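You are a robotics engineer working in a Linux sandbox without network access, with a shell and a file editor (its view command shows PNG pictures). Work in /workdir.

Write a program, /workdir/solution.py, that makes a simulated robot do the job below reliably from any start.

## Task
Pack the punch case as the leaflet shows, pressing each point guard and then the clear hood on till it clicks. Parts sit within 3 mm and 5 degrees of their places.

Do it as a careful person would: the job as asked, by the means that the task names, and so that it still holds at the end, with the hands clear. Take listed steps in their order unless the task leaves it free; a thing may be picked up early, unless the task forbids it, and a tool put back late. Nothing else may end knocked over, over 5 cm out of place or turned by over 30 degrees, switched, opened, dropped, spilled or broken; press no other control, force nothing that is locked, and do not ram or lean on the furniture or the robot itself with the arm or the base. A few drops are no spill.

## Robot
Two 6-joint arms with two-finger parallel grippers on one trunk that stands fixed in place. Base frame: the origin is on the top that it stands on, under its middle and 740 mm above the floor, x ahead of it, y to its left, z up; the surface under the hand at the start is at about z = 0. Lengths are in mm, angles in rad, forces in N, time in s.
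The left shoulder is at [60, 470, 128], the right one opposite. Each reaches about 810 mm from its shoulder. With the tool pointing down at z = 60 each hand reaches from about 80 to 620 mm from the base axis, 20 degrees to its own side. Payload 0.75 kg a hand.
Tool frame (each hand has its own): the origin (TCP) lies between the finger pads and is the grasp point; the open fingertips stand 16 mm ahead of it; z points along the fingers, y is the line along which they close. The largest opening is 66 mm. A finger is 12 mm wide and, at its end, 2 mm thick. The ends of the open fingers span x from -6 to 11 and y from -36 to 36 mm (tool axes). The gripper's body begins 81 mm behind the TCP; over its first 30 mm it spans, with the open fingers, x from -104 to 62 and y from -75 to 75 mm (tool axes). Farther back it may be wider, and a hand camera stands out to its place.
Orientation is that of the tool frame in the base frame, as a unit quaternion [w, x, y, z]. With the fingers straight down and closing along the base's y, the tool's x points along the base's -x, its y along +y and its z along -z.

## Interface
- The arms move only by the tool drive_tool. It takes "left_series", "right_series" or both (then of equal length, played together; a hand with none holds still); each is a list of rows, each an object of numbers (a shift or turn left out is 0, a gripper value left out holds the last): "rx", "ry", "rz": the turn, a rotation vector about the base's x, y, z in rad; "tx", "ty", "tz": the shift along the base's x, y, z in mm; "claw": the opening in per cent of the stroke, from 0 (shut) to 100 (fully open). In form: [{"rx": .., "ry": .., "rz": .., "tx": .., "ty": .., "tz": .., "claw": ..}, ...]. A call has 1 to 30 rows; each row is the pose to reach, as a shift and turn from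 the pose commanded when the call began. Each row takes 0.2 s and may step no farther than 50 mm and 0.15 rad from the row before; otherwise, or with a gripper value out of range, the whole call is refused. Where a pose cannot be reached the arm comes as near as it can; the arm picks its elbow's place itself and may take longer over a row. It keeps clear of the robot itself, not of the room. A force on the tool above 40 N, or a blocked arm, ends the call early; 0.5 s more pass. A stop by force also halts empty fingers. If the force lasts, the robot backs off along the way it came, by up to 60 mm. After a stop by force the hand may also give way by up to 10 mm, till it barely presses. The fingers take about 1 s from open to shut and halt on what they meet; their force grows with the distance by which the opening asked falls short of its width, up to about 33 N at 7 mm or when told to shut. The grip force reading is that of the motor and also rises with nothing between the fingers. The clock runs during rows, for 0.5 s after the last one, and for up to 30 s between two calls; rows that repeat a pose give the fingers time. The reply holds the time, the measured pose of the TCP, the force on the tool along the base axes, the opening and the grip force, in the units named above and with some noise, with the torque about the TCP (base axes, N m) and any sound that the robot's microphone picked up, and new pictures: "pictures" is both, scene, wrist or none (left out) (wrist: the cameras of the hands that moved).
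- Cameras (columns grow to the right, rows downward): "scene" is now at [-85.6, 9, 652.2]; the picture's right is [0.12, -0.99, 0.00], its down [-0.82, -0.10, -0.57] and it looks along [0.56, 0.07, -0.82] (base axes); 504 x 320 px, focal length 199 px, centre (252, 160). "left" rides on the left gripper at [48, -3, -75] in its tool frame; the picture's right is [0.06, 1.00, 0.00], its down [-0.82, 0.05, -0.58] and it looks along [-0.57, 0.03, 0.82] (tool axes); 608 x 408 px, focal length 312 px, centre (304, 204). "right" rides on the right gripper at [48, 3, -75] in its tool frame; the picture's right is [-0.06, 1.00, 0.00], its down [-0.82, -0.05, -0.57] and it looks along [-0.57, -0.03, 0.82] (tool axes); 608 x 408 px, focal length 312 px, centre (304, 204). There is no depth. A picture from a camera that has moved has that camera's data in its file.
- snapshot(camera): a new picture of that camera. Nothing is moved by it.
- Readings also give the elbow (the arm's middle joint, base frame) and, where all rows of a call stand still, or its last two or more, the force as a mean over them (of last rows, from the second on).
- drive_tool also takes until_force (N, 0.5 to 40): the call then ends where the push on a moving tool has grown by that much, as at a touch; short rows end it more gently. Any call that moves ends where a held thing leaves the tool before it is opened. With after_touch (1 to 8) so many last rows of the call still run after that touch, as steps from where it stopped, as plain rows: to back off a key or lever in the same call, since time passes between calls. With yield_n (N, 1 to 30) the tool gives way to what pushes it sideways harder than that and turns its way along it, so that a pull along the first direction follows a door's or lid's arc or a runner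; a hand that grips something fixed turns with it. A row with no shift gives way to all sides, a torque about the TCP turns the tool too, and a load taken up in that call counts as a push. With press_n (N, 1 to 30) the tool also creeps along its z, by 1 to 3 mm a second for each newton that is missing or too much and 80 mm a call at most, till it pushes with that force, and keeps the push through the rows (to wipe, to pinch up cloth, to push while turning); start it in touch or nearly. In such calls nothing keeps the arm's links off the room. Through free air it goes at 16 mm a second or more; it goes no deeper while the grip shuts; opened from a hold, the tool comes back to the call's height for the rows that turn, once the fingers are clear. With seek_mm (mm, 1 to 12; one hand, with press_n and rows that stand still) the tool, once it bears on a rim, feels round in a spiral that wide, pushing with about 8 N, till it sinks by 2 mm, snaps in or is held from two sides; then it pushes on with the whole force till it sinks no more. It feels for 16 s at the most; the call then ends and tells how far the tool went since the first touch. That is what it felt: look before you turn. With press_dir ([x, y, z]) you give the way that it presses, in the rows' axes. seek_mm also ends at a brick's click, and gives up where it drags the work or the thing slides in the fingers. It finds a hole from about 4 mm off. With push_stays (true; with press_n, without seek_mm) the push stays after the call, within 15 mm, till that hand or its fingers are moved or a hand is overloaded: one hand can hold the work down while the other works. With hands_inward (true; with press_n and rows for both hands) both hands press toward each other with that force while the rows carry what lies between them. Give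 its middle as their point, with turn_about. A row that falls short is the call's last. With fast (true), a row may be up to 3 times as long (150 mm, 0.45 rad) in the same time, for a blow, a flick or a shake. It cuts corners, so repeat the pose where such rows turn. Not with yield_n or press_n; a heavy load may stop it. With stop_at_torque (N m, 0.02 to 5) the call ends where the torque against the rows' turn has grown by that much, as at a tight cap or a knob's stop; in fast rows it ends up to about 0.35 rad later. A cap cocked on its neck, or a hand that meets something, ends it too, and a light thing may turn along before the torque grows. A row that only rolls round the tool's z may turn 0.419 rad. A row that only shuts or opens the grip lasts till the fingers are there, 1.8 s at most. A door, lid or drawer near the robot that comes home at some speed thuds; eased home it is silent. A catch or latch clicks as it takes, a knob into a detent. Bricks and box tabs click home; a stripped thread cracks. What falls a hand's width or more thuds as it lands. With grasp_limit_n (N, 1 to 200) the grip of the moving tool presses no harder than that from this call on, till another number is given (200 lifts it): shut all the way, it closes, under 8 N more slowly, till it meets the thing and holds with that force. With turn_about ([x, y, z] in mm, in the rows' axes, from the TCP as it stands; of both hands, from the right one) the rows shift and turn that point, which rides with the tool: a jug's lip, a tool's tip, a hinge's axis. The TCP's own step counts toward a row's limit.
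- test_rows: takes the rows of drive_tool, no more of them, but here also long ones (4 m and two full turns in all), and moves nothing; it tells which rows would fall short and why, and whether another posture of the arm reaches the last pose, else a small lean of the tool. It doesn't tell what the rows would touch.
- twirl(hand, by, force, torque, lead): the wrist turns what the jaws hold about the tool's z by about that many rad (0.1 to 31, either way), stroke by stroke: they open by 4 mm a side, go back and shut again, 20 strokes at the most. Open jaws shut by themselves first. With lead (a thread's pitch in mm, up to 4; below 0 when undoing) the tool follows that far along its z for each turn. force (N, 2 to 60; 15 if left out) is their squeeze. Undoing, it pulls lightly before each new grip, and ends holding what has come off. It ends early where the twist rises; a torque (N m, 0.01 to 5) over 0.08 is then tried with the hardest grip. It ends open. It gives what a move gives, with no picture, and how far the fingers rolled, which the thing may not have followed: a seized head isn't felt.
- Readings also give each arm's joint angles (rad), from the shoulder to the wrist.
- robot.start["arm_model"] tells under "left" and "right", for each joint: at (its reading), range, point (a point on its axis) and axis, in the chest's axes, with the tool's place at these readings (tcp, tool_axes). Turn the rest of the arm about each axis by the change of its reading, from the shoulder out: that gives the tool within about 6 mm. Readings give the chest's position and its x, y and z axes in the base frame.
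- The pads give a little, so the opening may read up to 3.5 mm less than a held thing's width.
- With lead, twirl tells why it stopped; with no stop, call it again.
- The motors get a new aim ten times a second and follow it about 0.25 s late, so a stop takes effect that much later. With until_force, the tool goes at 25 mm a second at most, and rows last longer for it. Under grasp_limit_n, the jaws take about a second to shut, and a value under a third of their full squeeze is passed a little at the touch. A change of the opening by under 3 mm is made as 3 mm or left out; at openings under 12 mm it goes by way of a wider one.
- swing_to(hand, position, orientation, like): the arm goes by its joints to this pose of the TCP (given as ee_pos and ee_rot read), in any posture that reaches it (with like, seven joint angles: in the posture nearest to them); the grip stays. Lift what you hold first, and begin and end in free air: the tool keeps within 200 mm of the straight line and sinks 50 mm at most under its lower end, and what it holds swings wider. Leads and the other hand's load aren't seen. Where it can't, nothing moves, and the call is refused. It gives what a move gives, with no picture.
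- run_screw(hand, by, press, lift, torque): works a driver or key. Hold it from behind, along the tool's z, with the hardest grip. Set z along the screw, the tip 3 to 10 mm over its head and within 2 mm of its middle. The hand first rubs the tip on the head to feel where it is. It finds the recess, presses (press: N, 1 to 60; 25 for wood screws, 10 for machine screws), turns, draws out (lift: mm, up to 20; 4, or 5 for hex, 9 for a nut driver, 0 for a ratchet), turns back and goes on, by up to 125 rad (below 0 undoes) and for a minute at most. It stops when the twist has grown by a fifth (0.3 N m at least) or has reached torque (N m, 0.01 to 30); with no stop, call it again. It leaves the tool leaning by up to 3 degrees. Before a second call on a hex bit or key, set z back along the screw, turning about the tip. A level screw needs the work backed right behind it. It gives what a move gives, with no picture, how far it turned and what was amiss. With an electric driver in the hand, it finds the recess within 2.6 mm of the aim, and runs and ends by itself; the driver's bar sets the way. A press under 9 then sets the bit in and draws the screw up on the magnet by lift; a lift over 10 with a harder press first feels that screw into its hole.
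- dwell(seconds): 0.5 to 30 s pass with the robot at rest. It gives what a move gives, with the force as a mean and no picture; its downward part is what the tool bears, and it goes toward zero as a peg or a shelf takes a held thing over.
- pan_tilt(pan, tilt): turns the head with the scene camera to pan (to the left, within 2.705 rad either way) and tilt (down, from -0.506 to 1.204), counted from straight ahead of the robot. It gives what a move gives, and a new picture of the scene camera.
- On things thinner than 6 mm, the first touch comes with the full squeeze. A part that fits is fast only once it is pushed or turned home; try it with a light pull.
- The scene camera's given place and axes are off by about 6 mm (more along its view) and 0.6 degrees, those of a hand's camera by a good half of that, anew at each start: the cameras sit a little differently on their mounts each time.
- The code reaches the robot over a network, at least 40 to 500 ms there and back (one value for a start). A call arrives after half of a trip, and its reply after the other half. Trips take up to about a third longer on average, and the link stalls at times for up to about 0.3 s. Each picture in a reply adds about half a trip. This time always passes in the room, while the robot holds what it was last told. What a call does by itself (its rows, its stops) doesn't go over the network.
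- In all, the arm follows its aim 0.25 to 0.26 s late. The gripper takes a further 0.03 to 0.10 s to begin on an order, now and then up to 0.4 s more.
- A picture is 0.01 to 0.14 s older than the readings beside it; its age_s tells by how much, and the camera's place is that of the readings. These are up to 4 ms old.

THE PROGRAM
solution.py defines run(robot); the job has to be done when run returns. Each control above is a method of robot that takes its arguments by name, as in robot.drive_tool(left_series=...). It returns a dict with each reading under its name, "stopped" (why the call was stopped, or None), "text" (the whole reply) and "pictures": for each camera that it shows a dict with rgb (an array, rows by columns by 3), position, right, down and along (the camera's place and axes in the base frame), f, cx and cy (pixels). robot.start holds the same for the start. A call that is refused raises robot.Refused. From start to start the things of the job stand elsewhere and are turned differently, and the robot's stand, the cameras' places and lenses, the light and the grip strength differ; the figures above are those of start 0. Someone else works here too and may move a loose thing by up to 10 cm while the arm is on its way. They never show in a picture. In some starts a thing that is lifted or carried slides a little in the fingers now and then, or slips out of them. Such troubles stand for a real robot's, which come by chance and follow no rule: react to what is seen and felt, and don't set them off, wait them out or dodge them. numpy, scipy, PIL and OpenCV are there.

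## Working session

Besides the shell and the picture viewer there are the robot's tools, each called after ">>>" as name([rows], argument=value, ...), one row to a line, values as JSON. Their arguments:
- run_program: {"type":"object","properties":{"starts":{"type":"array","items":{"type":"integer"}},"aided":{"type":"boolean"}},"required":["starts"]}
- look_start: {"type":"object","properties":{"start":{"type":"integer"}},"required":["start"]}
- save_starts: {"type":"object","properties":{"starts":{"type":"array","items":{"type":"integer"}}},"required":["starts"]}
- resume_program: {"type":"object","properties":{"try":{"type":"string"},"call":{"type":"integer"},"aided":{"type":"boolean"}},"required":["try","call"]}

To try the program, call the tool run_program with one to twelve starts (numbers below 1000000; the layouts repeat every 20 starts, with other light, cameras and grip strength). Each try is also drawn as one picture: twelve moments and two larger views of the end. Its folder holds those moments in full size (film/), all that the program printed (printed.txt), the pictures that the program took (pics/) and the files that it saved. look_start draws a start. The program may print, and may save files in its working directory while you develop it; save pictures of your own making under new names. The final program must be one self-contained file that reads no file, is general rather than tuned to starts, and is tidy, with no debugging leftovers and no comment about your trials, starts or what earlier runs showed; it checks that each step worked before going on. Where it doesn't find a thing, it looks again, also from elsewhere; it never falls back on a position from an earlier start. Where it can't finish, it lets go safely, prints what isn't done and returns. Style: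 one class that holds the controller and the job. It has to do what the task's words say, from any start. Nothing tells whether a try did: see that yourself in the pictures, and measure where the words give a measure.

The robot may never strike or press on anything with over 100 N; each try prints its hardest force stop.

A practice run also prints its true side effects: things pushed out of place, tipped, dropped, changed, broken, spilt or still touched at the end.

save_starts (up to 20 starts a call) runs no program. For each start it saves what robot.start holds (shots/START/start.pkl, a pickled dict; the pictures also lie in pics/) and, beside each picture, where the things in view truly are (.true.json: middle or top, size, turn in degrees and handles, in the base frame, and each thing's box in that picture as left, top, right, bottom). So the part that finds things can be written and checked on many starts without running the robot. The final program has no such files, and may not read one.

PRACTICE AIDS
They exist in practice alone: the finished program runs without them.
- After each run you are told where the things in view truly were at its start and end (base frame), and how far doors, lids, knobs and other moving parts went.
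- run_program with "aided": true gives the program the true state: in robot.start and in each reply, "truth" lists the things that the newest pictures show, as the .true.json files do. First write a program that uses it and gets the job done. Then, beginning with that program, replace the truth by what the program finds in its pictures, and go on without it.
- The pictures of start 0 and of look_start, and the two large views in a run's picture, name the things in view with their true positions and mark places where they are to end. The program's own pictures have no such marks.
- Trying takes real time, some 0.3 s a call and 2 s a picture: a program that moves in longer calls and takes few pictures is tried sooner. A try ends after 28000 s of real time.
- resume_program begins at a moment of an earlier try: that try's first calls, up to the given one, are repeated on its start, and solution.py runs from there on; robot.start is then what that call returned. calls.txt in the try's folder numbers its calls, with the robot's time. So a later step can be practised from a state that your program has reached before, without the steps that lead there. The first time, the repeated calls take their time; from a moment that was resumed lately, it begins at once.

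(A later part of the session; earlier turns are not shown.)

```bash
cd /workdir && wc -l src/*.py
```

```text
    17 src/a_head.py
   245 src/b_geom.py
   280 src/c_view.py
   140 src/d_room.py
    33 src/e_colour.py
   274 src/f_things.py
   254 src/g_find.py
   121 src/h_grasp.py
   249 src/m_motion.py
   113 src/n_look.py
    90 src/o_stock.py
   258 src/p_hands.py
   126 src/r_hood.py
   136 src/t_job.py
     4 src/z_run.py
  2340 total
```

```bash
cd /workdir && cat src/a_head.py src/b_geom.py src/c_view.py src/d_room.py
```

```text
"""Packs the punch case: six punches, six point guards, the canister, then the clear hood.

Lengths are in mm. The world frame lies on the table under the middle of the case's foot,
x away from the robot, y along the row of holes, z up. Both arms are calibrated against the
board and the foot from their own pictures, and every part is measured again just before it
is taken, while it is held, and after it is let go.
"""
from types import SimpleNamespace as Bag

import cv2
import numpy as np
from scipy.spatial.transform import Rotation

HANDS = ("left", "right")
UP = np.array([0.0, 0.0, 1.0])
DEG = np.pi / 180


# ---------------------------------------------------------------- geometry

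def norm(v):
    return np.linalg.norm(v, axis=-1)


def unit(v):
    v = np.asarray(v, float)
    return v / np.maximum(norm(v)[..., None], 1e-12)


def cross(a, b):
    a, b = np.asarray(a), np.asarray(b)
    return np.stack([a[..., 1] * b[..., 2] - a[..., 2] * b[..., 1],
                     a[..., 2] * b[..., 0] - a[..., 0] * b[..., 2],
                     a[..., 0] * b[..., 1] - a[..., 1] * b[..., 0]], -1)


def turn(vector):
    """Rotation matrices of rotation vectors."""
    vector = np.asarray(vector, float)
    skew = cross(np.eye(3), unit(vector)[..., None, :])
    size = norm(vector)[..., None, None]
    return np.eye(3) + np.sin(size) * skew + (1 - np.cos(size)) * skew @ skew


def turn_of(matrix):
    return Rotation.from_matrix(matrix).as_rotvec()


def back(matrix):
    return np.swapaxes(matrix, -1, -2)


def apply(matrix, vector):
    return (matrix @ np.asarray(vector, float)[..., None])[..., 0]


def angle(a, b):
    return np.arccos(np.clip((unit(a) * unit(b)).sum(-1), -1, 1))


def spin(a, i, j):
    """Rotations by a that take base axis i towards base axis j."""
    matrix = np.zeros(np.shape(a) + (3, 3))
    matrix[..., 3 - i - j, 3 - i - j] = 1
    matrix[..., i, i] = matrix[..., j, j] = np.cos(a)
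    matrix[..., j, i], matrix[..., i, j] = np.sin(a), -np.sin(a)
    return matrix


def rot_x(a):
    return spin(a, 1, 2)


def rot_y(a):
    return spin(a, 2, 0)


def rot_z(a):
    return spin(a, 0, 1)


def heading(a):
    return rot_z(a)[..., 0]


def tool_axes(yaw, lean=0.0):
    """Tool pointing down, its camera behind it as seen along yaw; lean tips it towards yaw."""
    return rot_z(yaw) @ np.diag([-1.0, 1.0, -1.0]) @ rot_y(-np.asarray(lean))


def align(a, b):
    """The shortest rotation that takes direction a to direction b."""
    return turn(unit(cross(a, b)) * angle(a, b)[..., None])


def frame_of(axis):
    """Axes whose z is the given direction; y is level unless z is about upright."""
    y = unit(cross(np.where(np.abs(axis[..., 2:]) < 0.95, UP, [-1.0, 0, 0]), axis))
    return np.stack([cross(y, axis), y, axis], -1)


def grid(*values):
    """All combinations of the values, as one flat array for each."""
    return [v.ravel() for v in np.meshgrid(*values, indexing="ij")]


# ---------------------------------------------------------------- the arms

SIDE = {"left": -1.0, "right": 1.0}
# The elbow stays well bent: in a straight arm the joints' friction reads as a large force.
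JOINT_LOW = np.array([-0.15, -1.7, 0.82, -2.9, 0.3, -2.95])
JOINT_HIGH = np.array([2.9, 1.15, 2.9, 2.9, 2.12, 2.95])
UPPER_ARM = np.array([59.55, 0.0, 300.0])
FOREARM, HAND_LENGTH = 300.0, 199.8
STROKE = 66.0
# What a calibration holds: joint offsets, turn and shift of the shoulder, and of the camera.
CALIBRATION_SPREAD = np.r_[np.array([1.2, 1, 1, 3, 2, 3]) * DEG, [0.5 * DEG] * 3, 12, 12, 3,
                           [0.35 * DEG] * 3, 3, 3, 3]


def shoulder(hand):
    return np.array([60.0, -470.0 * SIDE[hand], 128.0])


def forward(hand, q):
    """The arm in the base frame at these readings: tool, elbow, wrist and the joints' lines."""
    s, q = SIDE[hand], np.moveaxis(q, -1, 0)
    waist = rot_z(s * q[0])
    upper = waist @ rot_y(q[1])
    fore = upper @ rot_y(q[2])
    rolled = fore @ rot_z(s * q[3])
    axes = rolled @ rot_y(q[4]) @ rot_z(s * q[5])
    elbow = shoulder(hand) + upper @ UPPER_ARM
    wrist = elbow + FOREARM * fore[..., 2]
    lines = [s * waist[..., 2], waist[..., 1], waist[..., 1], s * fore[..., 2], rolled[..., 1], s * axes[..., 2]]
    return Bag(tcp=wrist + HAND_LENGTH * axes[..., 2], axes=axes, elbow=elbow, wrist=wrist,
               lines=np.stack(lines, -2))


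def jacobian(hand, q):
    a, top = forward(hand, q), shoulder(hand)
    return np.vstack([cross(a.lines, a.tcp - [top, top, a.elbow, a.wrist, a.wrist, a.wrist]).T, a.lines.T])


def inverse(hand, tcp, axes):
    """Joint angles with the elbow up and the wrist bent forward; NaN out of reach."""
    s = SIDE[hand]
    w = tcp - HAND_LENGTH * axes[..., 2] - shoulder(hand)
    upper, kink = norm(UPPER_ARM), np.arctan2(UPPER_ARM[0], UPPER_ARM[2])
    c = (norm(w) ** 2 - upper ** 2 - FOREARM ** 2) / (2 * upper * FOREARM)
    bend, waist = np.arccos(np.where(np.abs(c) < 1, c, np.nan)), np.arctan2(w[..., 1], w[..., 0])
    lift = (np.arctan2(norm(w[..., :2]), w[..., 2]) - kink
            - np.arctan2(FOREARM * np.sin(bend), upper + FOREARM * c))
    m = back(rot_z(waist) @ rot_y(lift + bend + kink)) @ axes
    return np.stack([s * waist, lift, bend + kink, s * np.arctan2(m[..., 1, 2], m[..., 0, 2]),
                     np.arccos(np.clip(m[..., 2, 2], -1, 1)), s * np.arctan2(m[..., 2, 1], -m[..., 2, 0])], -1)


def joint_room(q):
    """How far the joints are from the ends of their working range; negative beyond."""
    return np.nan_to_num(np.minimum(q - JOINT_LOW, JOINT_HIGH - q).min(-1), nan=-9)


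def read_joints(hand, reply):
    """The joint angles, sharpened by the finer reading of the tool's pose."""
    q = np.delete(np.array(reply[hand + "_joint angles"], float), 2)
    w, x, y, z = reply[hand + "_ee_rot"]
    a = forward(hand, q)
    miss = np.r_[reply[hand + "_ee_pos"] - a.tcp, turn_of(Rotation.from_quat([x, y, z, w]).as_matrix() @ a.axes.T)]
    weight = 1 / np.array([0.08] * 3 + [0.0007] * 3)
    j = jacobian(hand, q) * weight[:, None]
    return q + np.linalg.solve(j.T @ j + np.eye(6) / 0.0006 ** 2, j.T @ (miss * weight))


def true_arm(arm, q, fit=None):
    """Where tool, elbow and wrist truly are in the world when the joints read q."""
    fit = arm.fit if fit is None else fit
    a, top = forward(arm.hand, q + fit[:6]), shoulder(arm.hand)
    axes, origin = arm.world.axes.T @ turn(fit[6:9]), (top + fit[9:12] - arm.world.origin) @ arm.world.axes
    tcp, elbow, wrist = (origin + (p - top) @ axes.T for p in (a.tcp, a.elbow, a.wrist))
    return Bag(tcp=tcp, axes=axes @ a.axes, elbow=elbow, wrist=wrist, shoulder=origin)


def true_camera(arm, q, fit=None):
    fit = arm.fit if fit is None else fit
    a = true_arm(arm, q, fit)
    return a.tcp + a.axes @ (arm.lens_at + fit[15:18]), a.axes @ arm.lens_axes @ turn(fit[12:15])


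def joints_for(arm, tcp, axes):
    """The readings at which the tool truly has this pose in the world; NaN out of reach."""
    tip, top = turn(arm.fit[6:9]), shoulder(arm.hand)
    in_base = tcp @ arm.world.axes.T + arm.world.origin
    return inverse(arm.hand, top + (in_base - top - arm.fit[9:12]) @ tip, tip.T @ arm.world.axes @ axes) - arm.fit[:6]


def camera_slope(arm, q):
    """How the camera's turn and place change with each number of the calibration."""
    at, axes = true_camera(arm, q)
    slope = np.zeros((6, 18))
    for k, step in enumerate(CALIBRATION_SPREAD * 1e-3):
        at2, axes2 = true_camera(arm, q, arm.fit + np.eye(18)[k] * step)
        m = axes2 @ axes.T
        slope[:, k] = np.r_[m[2, 1], m[0, 2], m[1, 0], at2 - at] / step
    return slope


# How far a moving joint trails its aim, the least step it can make, and how its landing scatters.
FRICTION = np.array([2.3, 13.5, 7.0, 2.2, 3.2, 2.5]) * 1e-3
LEAST_STEP = np.array([4.5, 0.0, 0.0, 4.5, 4.5, 4.5]) * 1e-3
SCATTER = np.array([1.5, 0.7, 0.7, 1.5, 1.5, 2.0]) * 1e-3
STIFFNESS = np.array([146, 240, 240, 80, 120, 24]) * 1e3
# How far each joint gives under the weight of the bracket, the hand, the forearm and the upper arm.
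GIVE = np.array([[0, 0, 0, 0], [0, 1.5, 13, 20], [0, 1.5, 5, 0],
                 [-1, 8, 0, 0], [-1, 6.5, 0, 0], [-8, 0, 0, 0]]) * 1e-3


def droop(hand, q):
    """How far the aims must lie from the joints to carry the links."""
    a = forward(hand, q)
    levers = np.stack([a.axes[..., 0], a.axes[..., 2], unit(a.wrist - a.elbow), unit(a.elbow - shoulder(hand))], -2)
    return (a.lines @ back(cross(levers, UP)) * GIVE).sum(-1)


def paced(hand, start, end, step=38.0):
    """Rows on the straight line between two sets of joint angles, easing in and out."""
    share = np.linspace(0, 1, 25)
    a = forward(hand, start + (end - start) * share[:, None])
    rows = np.maximum(norm(np.diff(a.tcp, axis=0)) / step, norm(turn_of(a.axes[1:] @ back(a.axes[:-1]))) / 0.095)
    rows = np.r_[0, np.cumsum(np.maximum(rows, np.abs(end - start).max() / 24 / 0.12) + 1e-9)]
    count = int(np.ceil(rows[-1])) + 3
    speed = np.minimum(np.minimum(np.arange(count) + 1, count - np.arange(count)), 4)
    return start + (end - start) * np.interp(np.cumsum(speed) / speed.sum() * rows[-1], rows, share)[:, None]


def in_short_steps(aims):
    """Pairs of an arm and its rows, with rows put in where any of the arms would step too far."""
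    paths, counts = [np.vstack([arm.aim, rows]) for arm, rows in aims], 1
    for (arm, _), path in zip(aims, paths):
        a = forward(arm.hand, path)
        steps = np.maximum(norm(np.diff(a.tcp, axis=0)) / 44, norm(turn_of(a.axes[1:] @ back(a.axes[:-1]))) / 0.13)
        counts = np.maximum(counts, np.ceil(steps).astype(int))
    return [(arm, np.vstack([np.linspace(a, b, n + 1)[1:] for a, b, n in zip(path, path[1:], counts)]))
            for (arm, _), path in zip(aims, paths)]


def best_nudge(slope, miss, scatter):
    """The joint steps that are likely to leave the least of a miss, moving only the joints worth it."""
    best = (np.inf, None)
    for code in range(1, 64):
        free, steps = (code >> np.arange(6)) & 1 > 0, np.zeros(6)
        cost = (norm(slope.T * scatter[:, None])[free] ** 2).sum()
        for _ in range(2):
            some = slope[:, free]
            steps[free] = np.linalg.solve(some.T @ some + 100 * np.eye(free.sum()),
                                          some.T @ (miss - slope[:, ~free] @ steps[~free]))
            short = free & (np.abs(steps) < LEAST_STEP)
            steps[short] = np.copysign(LEAST_STEP, steps)[short]
            free = free & ~short
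        best = min(best, (cost + norm(miss - slope @ steps) ** 2, steps), key=lambda pair: pair[0])
    return best[1]


# ---------------------------------------------------------------- pictures

def project(view, points):
    local = (np.asarray(points, float) - view.at) @ view.axes
    return local[..., :2] / np.maximum(local[..., 2:], 1e-3) * view.f + view.centre


def depth(view, points):
    return (np.asarray(points, float) - view.at) @ view.axes[:, 2]


def ray(view, pixel):
    flat = (np.asarray(pixel, float) - view.centre) / view.f
    return np.concatenate([flat, np.ones(flat.shape[:-1] + (1,))], -1) @ view.axes.T


def on_level(view, pixel, z):
    way = ray(view, pixel)
    return view.at + way * (z - view.at[2]) / np.minimum(way[..., 2:], -1e-3)


def sample(image, pixels):
    """The image's values at pixels of any shape."""
    flat = np.asarray(pixels, np.float32).reshape(-1, 2)
    rows = -(-len(flat) // 1024)
    if rows == 0:
        return np.zeros(pixels.shape[:-1] + image.shape[2:], image.dtype)
    grid = np.zeros((rows * 1024, 2), np.float32)
    grid[:len(flat)] = np.clip(flat, -9, 9999)
    out = cv2.remap(image, grid.reshape(rows, 1024, 2), None, cv2.INTER_LINEAR)
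    return out.reshape((-1,) + image.shape[2:])[:len(flat)].reshape(pixels.shape[:-1] + image.shape[2:])


def in_sight(view, pixels):
    """True where pixels lie in the picture and not behind the hand's own fingers."""
    return sample(view.clear, pixels) > 250


def visible(view, points, blockers=()):
    """True where the picture shows these points, as far as the robot and the blockers go."""
    seen = in_sight(view, project(view, points)) & (depth(view, points) > 20)
    for solid in (*view.blockers, *blockers):
        seen &= ~hides(solid, view.at, points)
    return seen


def new_view(picture):
    rgb = cv2.GaussianBlur(picture["rgb"].astype(np.float32) / 255, (0, 0), 0.7)
    clear = np.pad(np.full(np.subtract(rgb.shape[:2], 2), 255, np.uint8), 1)
    return Bag(rgb=rgb, clear=clear, blockers=[], screens=[], f=picture["f"], at=np.array(picture["position"], float),
               centre=np.array([picture["cx"], picture["cy"]]) - 0.5,
               axes=Rotation.from_matrix(np.c_[picture["right"], picture["down"], picture["along"]]).as_matrix())


def finger_mask(arm, opening):
    """The part of a hand's picture that its own fingers leave clear."""
    lens = Bag(at=arm.lens_at + arm.fit[15:18], axes=arm.lens_axes @ turn(arm.fit[12:15]),
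               f=arm.lens.f, centre=arm.lens.centre)
    fingers = np.zeros_like(arm.lens.clear)
    for side in (-1, 1):
        corners = np.array([[(x, side * (opening / 2 + y), z) for x in (x0, x1) for y in (inner, outer)]
                            for z, x0, x1, inner, outer in FINGER])
        for pair in zip(corners, corners[1:]):
            cv2.fillConvexPoly(fingers, cv2.convexHull(np.int32(project(lens, np.vstack(pair)))), 255)
    size = 2 * int(4 + 6 * np.sqrt(arm.spread.diagonal()[15:].max())) + 1
    return arm.lens.clear & ~cv2.dilate(fingers, cv2.getStructuringElement(cv2.MORPH_ELLIPSE, (size, size)))


def normals_in(view, points, tangents):
    """Pixels of points on edges, and the unit normals of those edges in the picture."""
    pixels = project(view, points)
    way = unit(project(view, points + 0.1 * tangents) - pixels)
    return pixels, np.stack([way[:, 1], -way[:, 0]], 1)


def peaks(response, offsets):
    """For each row the place and height of its highest peak; height 0 if it is at an end."""
    rows, k = np.arange(len(response)), response[:, 1:-1].argmax(1) + 1
    a, b, c = response[rows, k - 1], response[rows, k], response[rows, k + 1]
    fine = np.clip(0.5 * (a - c) / np.minimum(a - 2 * b + c, -1e-9), -0.5, 0.5)
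    return offsets[k] + fine * (offsets[1] - offsets[0]), np.where((b >= a) & (b >= c), b, 0)


# ---------------------------------------------------------------- the board and the foot

BOARD_TOP, FOOT_TOP = 12.0, 42.0
HOLES = np.array([[0.0, 87.0 - 29.0 * k, FOOT_TOP] for k in range(7)])
RING_RADII, RING_WIDTH = (9.6, 9.6, 11.1, 11.1, 12.6, 12.6, 13.6), 2.8
RING, CREAM, BLUE = range(3)


def fixed_edges():
    """Points on the rings, and on the edges of stops, rack and board with the brighter side to the left.

    The outward direction is that of the upright face under an edge; zero where there is none.
    """
    rows = []
    for hole, radius in zip(HOLES, RING_RADII):
        for a in np.arange(30) * np.pi / 15:
            rows.append([*(hole + radius * heading(a)), *heading(a + np.pi / 2), 0, 0, 0, RING])
< truncated lines 364-404 >
...iew.at, points)
    return points[keep], tangents[keep], kinds[keep], face_shows[keep]


def rough_turn(view, reach):
    """Turns the camera, by up to reach, to where the fixed edges meet most of the picture's."""
    points, tangents, kinds, _ = edges_in(view, 30)
    points = points + (kinds == RING)[:, None] * cross(tangents, UP) * RING_WIDTH / 2
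    normals = normals_in(view, points, tangents)[1]
    shades = edge_shades(view.rgb)
    soft = cv2.GaussianBlur(shades, (0, 0), 3.0 * view.f / 312)
    soft[..., RING] = cv2.GaussianBlur(shades[..., RING], (0, 0), 1.5 * view.f / 312)
    slopes = np.stack([cv2.Sobel(soft, -1, 1, 0), cv2.Sobel(soft, -1, 0, 1)], -1) * (view.clear > 250)[..., None, None]
    steps = np.arange(-reach, reach + 1e-6, 0.5 * DEG)
    turns = np.array([(a, b, c) for a in steps for b in steps for c in steps[len(steps) // 2 % 2::2]])
    tries = view.axes @ Rotation.from_rotvec(turns).as_matrix()
    scores = []
    for some in np.array_split(tries, len(tries) // 500 + 1):
        local = (points - view.at) @ some
        pixels = np.rint(local[..., :2] / local[..., 2:] * view.f + view.centre).astype(int)
        inside = ((pixels >= 0) & (pixels < view.clear.shape[::-1])).all(-1)
        pixels *= inside[..., None]
        meets = (slopes[pixels[..., 1], pixels[..., 0], kinds] * normals).sum(-1) * inside
        scores.append(np.clip(meets, -0.25, 0.25).sum(1))
    view.axes = tries[np.concatenate(scores).argmax()]


def locate_camera(view, spread, reaches):
    """Fits the view's pose to the fixed edges, given the covariance of its turn and place.

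    Returns the information that the picture holds on the pose, its pull away from the fitted
    pose, and the counts of edge points that agree and that were looked for.
    """
    at0, axes0, prior = view.at, view.axes, np.linalg.inv(spread)
    info, pull, agree, sought = np.zeros((6, 6)), np.zeros(6), 0, 0
    for reach in reaches:
        points, tangents, kinds, face_shows = edges_in(view)
        keep = ~face_shows | (reach > 3)
        points, tangents, kinds = points[keep], tangents[keep], kinds[keep]
        pixels, normals = normals_in(view, points, tangents)
        offsets = np.arange(-reach - 1, reach + 1.01, 0.5)
        lines = pixels[:, None] + normals[:, None] * offsets[:, None]
        seen = in_sight(view, lines).all(1)
        if seen.sum() < 8:
            break
        ring = kinds == RING
        rim = project(view, points + cross(tangents, UP) * RING_WIDTH / 2) - pixels
        rim = (ring * np.maximum(np.abs((rim * normals).sum(1)), 1.3))[:, None, None] * normals[:, None]
        rise, fall = (edge_shades(sample(view.rgb, lines + way * rim))[np.arange(len(kinds)), :, kinds] for way in (-1, 1))
        shades = rise - ring[:, None] * fall
        shift, height = peaks(shades[:, 2:] - shades[:, :-2], offsets[1:-1])
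        good = seen & (height > 0.02)
        points, normals, found = points[good], normals[good], (pixels + normals * shift[:, None])[good]
        for _ in range(3):
            miss = ((found - project(view, points)) * normals).sum(1)
            arm, z = points - view.at, depth(view, points)[:, None]
            flat = (project(view, points) - view.centre) / view.f
            grad = view.f / z * (np.c_[normals, -(normals * flat).sum(1)] @ view.axes.T)
            slope = np.c_[cross(grad, arm), -grad]
            weight = 1 / (1 + (miss / (0.25 * reach)) ** 2) / max(1.0, 0.5 * reach) ** 2
            info, pull = slope.T * weight @ slope, slope.T * weight @ miss
            away = np.r_[turn_of(view.axes @ axes0.T), view.at - at0]
            step = np.linalg.solve(info + prior, pull - prior @ away)
            view.axes, view.at = turn(step[:3]) @ view.axes, view.at + step[3:]
            pull = pull - info @ step
        agree, sought = int((np.abs(miss) < 0.8).sum()), int(seen.sum())
    return info, pull, agree, sought


def locate_world(view):
    """The world frame in the base frame, from a picture of the scene camera; None if not found."""
    x, y = np.arange(-160, 700, 4.0), np.arange(-600, 600, 4.0)
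    points = np.stack(grid(x, y, [BOARD_TOP]), -1).reshape(len(x), len(y), 3)
    blue = np.clip(edge_shades(sample(view.rgb, project(view, points)))[..., BLUE] / 0.2, -1, 1)
    u, v = np.arange(-240, 241, 4.0), np.arange(-360, 361, 4.0)
    around = np.stack(grid(u, v, [BOARD_TOP + 2]), -1).reshape(len(u), len(v), 3)
    best = (0.25, None, None)
    for yaw in np.arange(-30, 31, 1.5) * DEG:
        local = around @ rot_z(yaw)
        outside = gap_to(BOARD, local - 3 * UP)
        covered = np.minimum(gap_to(RACK, local), gap_to(BLOCK, local)) < 2
        pattern = np.where((outside < 0) & ~covered, 1.0, -1.0) * ((np.abs(outside) < 30) | covered)
        pattern[(gap_to(BOARD, local * [1, 1, 0] + 6 * UP) < 0) & (pattern == 0)] = 0.3
        match = cv2.matchTemplate(blue, pattern.astype(np.float32), cv2.TM_CCORR) / np.abs(pattern).sum()
        i, j = np.unravel_index(match.argmax(), match.shape)
        best = max(best, (match[i, j], np.array([x[i] - u[0], y[j] - v[0], 0]), yaw), key=lambda row: row[0])
    _, origin, yaw = best
    if origin is None:
        return None
    seen = Bag(**{**vars(view), "at": (view.at - origin) @ rot_z(yaw), "axes": rot_z(-yaw) @ view.axes})
    spread = np.diag(np.r_[0.6 * DEG, 0.6 * DEG, 2 * DEG, 15, 15, 8] ** 2)
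    agree, sought = locate_camera(seen, spread, (5, 4, 3, 2, 1.5))[2:]
    if agree < 60:
        return None
    to_base = view.axes @ seen.axes.T
    origin = view.at - to_base @ seen.at
    return Bag(origin=origin * [1, 1, 0], axes=rot_z(np.arctan2(to_base[1, 0], to_base[0, 0])))


PICTURE_JITTER = np.diag(np.r_[[0.0006] * 3, [0.15] * 3] ** 2)


def sight_of(arm, view):
    """Locates a hand's picture in the world. Returns what that tells of the arm, or None."""
    slope = camera_slope(arm, view.q)
    spread = slope @ arm.spread @ slope.T + PICTURE_JITTER
    doubt = np.sqrt(np.trace(spread[:3, :3]) + np.trace(spread[3:, 3:]) / 250 ** 2)
    at, axes = true_camera(arm, view.q)
    rough, found = doubt > 0.8 * DEG, []
    for shift in [(0, 0, 0), (1, 1, 0), (-1, 1, 0), (-1, -1, 0), (1, -1, 0)][:5 if rough else 1]:
        view.at, view.axes = at + shift * np.sqrt(spread.diagonal()[3:]), axes
        if rough:
            rough_turn(view, np.ceil(min(3 * doubt, 8 * DEG) / DEG) * DEG)
        reaches = (12, 10, 8, 6, 4, 3, 2, 1.5)[0 if rough else 3 if doubt > 0.3 * DEG else 5:]
        found.append((*locate_camera(view, spread, reaches), view.at, view.axes))
        if found[-1][2] > 0.92 * found[-1][3]:
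            break
    info, pull, agree, sought, view.at, view.axes = max(found, key=lambda result: result[2])
    view.agreement = (agree, sought)
    if agree < (120 if rough else 20) or agree < (0.72 if rough else 0.55) * sought:
        view.at, view.axes = at, axes
        return None
    soften = np.linalg.inv(np.eye(6) + info @ PICTURE_JITTER)
    return Bag(q=view.q, slope=slope, info=soften @ info, pull=soften @ pull, at=view.at, axes=view.axes)


def recalibrate(arm):
    """Fits the arm's calibration to all its located pictures; those that disagree count less."""
    q, slopes, infos, pulls, places, axes = (np.array([getattr(sight, name) for sight in arm.sights])
                                             for name in ("q", "slope", "info", "pull", "at", "axes"))
    for attempt in range(4):
        at, fitted = true_camera(arm, q)
        miss = np.c_[turn_of(axes @ back(fitted)), places - at]
        weights = 1 / (1 + (attempt > 0) * (apply(infos, miss) * miss).sum(1) / 30)
        arm.spread = np.linalg.inv(np.diag(CALIBRATION_SPREAD ** -2.0)
                                   + np.tensordot(weights, back(slopes) @ infos @ slopes, 1))
        pull = weights @ apply(back(slopes), pulls + apply(infos, miss))
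        arm.fit = arm.fit + arm.spread @ (pull - arm.fit / CALIBRATION_SPREAD ** 2)


# ---------------------------------------------------------------- what the arms may hit

def box(centre, half, axes=np.eye(3)):
    return Bag(centre=np.array(centre, float), half=np.array(half, float), axes=axes)


def rod(start, end, radius):
    start, end = np.array(start, float), np.array(end, float)
    return box((start + end) / 2, [radius, norm(end - start) / 2], frame_of(unit(end - start)))


def gap_to(solid, points):
    """Distance of points from a box or a rod; negative inside."""
    local = np.abs((points - solid.centre) @ solid.axes)
    if len(solid.half) == 2:
        local = np.stack([np.hypot(local[..., 0], local[..., 1]), local[..., 2]], -1)
    out = local - solid.half
    return norm(np.maximum(out, 0)) + np.minimum(out.max(-1), 0)


def hides(solid, eye, points):
    """True where the solid stands between the eye and the points."""
    half = solid.half if len(solid.half) == 3 else solid.half[[0, 0, 1]] * [0.9, 0.9, 1]
    start, way = (eye - solid.centre) @ solid.axes, (points - eye) @ solid.axes + 1e-9
    near, far = (-np.sign(way) * half - start) / way, (np.sign(way) * half - start) / way
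    return np.maximum(near.max(-1), 0) < np.minimum(far.min(-1), 1 - 1.5 / norm(way))


TABLE = box([0, 0, -50], [1000, 1000, 50])
BOARD = box([20, 0, 6], [130, 290, 6])
RACK = box([0, 205, 17], [44, 66, 5])
BLOCK = box([0, 0, 27], [21.5, 102.5, 15])
BACK_OF_TABLE = box([260, 0, 125], [20, 320, 156], rot_y(30 * DEG))
FLOORS = [TABLE, BOARD]
FIXTURES = FLOORS + [RACK, BLOCK, box([0, 0, 16], [29, 110, 4]),
                     box([0, 0, 14], [37.5, 67, 2.5]), box([0, 0, 14], [17.5, 118.5, 2.5])]


def off_floor(solids):
    return [solid for solid in solids if not any(solid is floor for floor in FLOORS)]


def standing_on_base(world, rods):
    return [rod((a - world.origin) @ world.axes, (b - world.origin) @ world.axes, r) for a, b, r in rods]


def pedestals(*tiers):
    return [([x, y, 0], [x, y, height], radius) for x, y, _ in map(shoulder, HANDS) for height, radius in tiers]


def robot_stand(world):
    """The camera's mast and the arms' feet."""
    return standing_on_base(world, [([0, 0, 0], [0, 0, 110], 50), ([0, 0, 110], [-85, 0, 650], 36),
                                    *pedestals((22, 105), (170, 66))])


def out_of_bounds(world):
    """Where no hand goes: round the arms' feet, behind the mast, and towards the wall and the table's ends."""
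    behind = [box(([x, 0, 0] - world.origin) @ world.axes, [200, y, 1000], world.axes.T) for x, y in ((-250, 280), (-420, 1000))]
    return standing_on_base(world, pedestals((22, 120), (120, 112))) + behind + [
        box([470, 0, 0], [100, 1000, 1000]), box([270, 820, 0], [250, 200, 1000]), box([0, -820, 0], [1000, 200, 130])]


# Sections of a finger in tool axes: z, its span in x, and its span in y beyond the pad's face.
FINGER = np.array([[15, -1, 9, 0, 2], [8, -3, 10, 0.5, 5], [0, -6, 11, 1.3, 8], [-10, -10, 13, 2.5, 13],
                   [-20, -14, 15, 4, 18], [-31, -18, 18, 5, 22], [-43, -23, 25, 6, 26],
                   [-54, -26, 28, 7, 28], [-66, -20, 20, 7, 29]])
# Balls (x, y, z, radius) that cover the rail, the camera, the bracket and the wrist.
GRIPPER = np.array([[x, y, -86, 17] for x in (-9, 9) for y in (-64, -38, -13, 13, 38, 64)]
                   + [[50, 0, -82, 14], [30, 0, -88, 9], [-28, 0, -100, 20], [-58, 0, -128, 22]]
                   + [[-92, y, z, 24] for y in (-8, 8) for z in (-116, -136)]
                   + [[-5, 0, -118, 30], [0, 0, -160, 36], [0, 0, -200, 42]], float)


def finger_balls(opening):
    z, x0, x1, inner, outer = FINGER.T
    radius, y = (outer - inner) / 2, (opening + inner + outer) / 2
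    return np.vstack([np.c_[x, side * y, z, radius] for side in (-1, 1)
                      for x in (x0 + 0.7 * radius, (x0 + x1) / 2, x1 - 0.7 * radius)])


def arm_balls(pose, tool_balls):
    """Centres and radii of the balls on the tool and along the forearm."""
    on_tool = pose.tcp[..., None, :] + tool_balls[:, :3] @ back(pose.axes)
    steps = np.linspace(0, 0.85, 6)[:, None]
    on_forearm = pose.elbow[..., None, :] + steps * (pose.wrist - pose.elbow)[..., None, :]
    return np.concatenate([on_tool, on_forearm], -2), np.r_[tool_balls[:, 3], 50, [38] * 5]


def arm_solids(pose, opening):
    """The whole arm as a few boxes and rods."""
    blocks = [([0, 0, -86], [22, 78, 13]), ([40, 0, -83], [22, 9, 10]), ([-57, 0, -126], [58, 25, 31])]
    for side in (-1, 1):
        blocks += [([x, side * (opening / 2 + y), z], half) for x, y, z, half in
                   ((3, 5, 7, [9, 4.5, 9.5]), (0, 11, -16, [17, 10, 14]), (1, 17, -52, [27, 13, 22]))]
    solids = [box(pose.tcp + pose.axes @ at, half, pose.axes) for at, half in blocks]
    beyond = 35 * unit(pose.wrist - pose.elbow)
    return solids + [rod(pose.tcp - 98 * pose.axes[:, 2], pose.wrist, 36),
                     rod(pose.elbow - beyond, pose.wrist + beyond, 42), rod(pose.shoulder, pose.elbow, 55)]


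def clearance(pose, tool_balls, solids, enough=40.0):
    """For each pose the arm's least distance from the solids and from its own forearm."""
    centres, radii = arm_balls(pose, tool_balls)
    least = np.full(centres.shape[:-2], enough)
    middle, span = pose.tcp - 90 * pose.axes[..., 2], (norm(tool_balls[:, :3] + 90 * UP) + tool_balls[:, 3]).max()
    for solid in solids:
        near = gap_to(solid, middle) < span + enough
        near |= (gap_to(solid, centres[..., -6:, :]) < 50 + enough).any(-1)
        if near.any():
            least[near] = np.minimum(least[near], (gap_to(solid, centres[near]) - radii).min(-1))
    forearm = unit(pose.elbow - pose.wrist)[..., None, :]
    lumps = pose.tcp[..., None, :] + GRIPPER[:-3, :3] @ back(pose.axes) - pose.wrist[..., None, :]
    off_forearm = norm(lumps - forearm * np.maximum((lumps * forearm).sum(-1, keepdims=True), 0))
    own = (off_forearm - GRIPPER[:-3, 3] - 30).min(-1)
    return np.where(own < 0, np.minimum(least, own), least)



def detour(start, goal, free, random):
    """Corners of a free way between two postures, found by growing a tree of free stretches from each; or None."""
    def nearest(tree, q):
        return min(tree, key=lambda way: norm(way[-1] - q))

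    trees = [[[start]], [[goal]]]
    for k in range(600):
        aim = start + (goal - start) * random.uniform(size=6) + random.normal(0, 0.5, 6)
        way = nearest(trees[k % 2], aim)
        way = way + [way[-1] + (aim - way[-1]) * min(1, random.uniform(0.15, 0.7) / norm(aim - way[-1]))]
        if free(*way[-2:]):
            trees[k % 2].append(way)
            rest = nearest(trees[1 - k % 2], way[-1])[::-1]
            if free(way[-1], rest[0]):
                way, corners = (way + rest)[::-1 if k % 2 else 1][1:], [start]
                while way:
                    far = max((j for j, q in enumerate(way) if free(corners[-1], q)), default=0)
                    corners, way = corners + [way[far]], way[far + 1:]
                return corners[1:]
    return None
```

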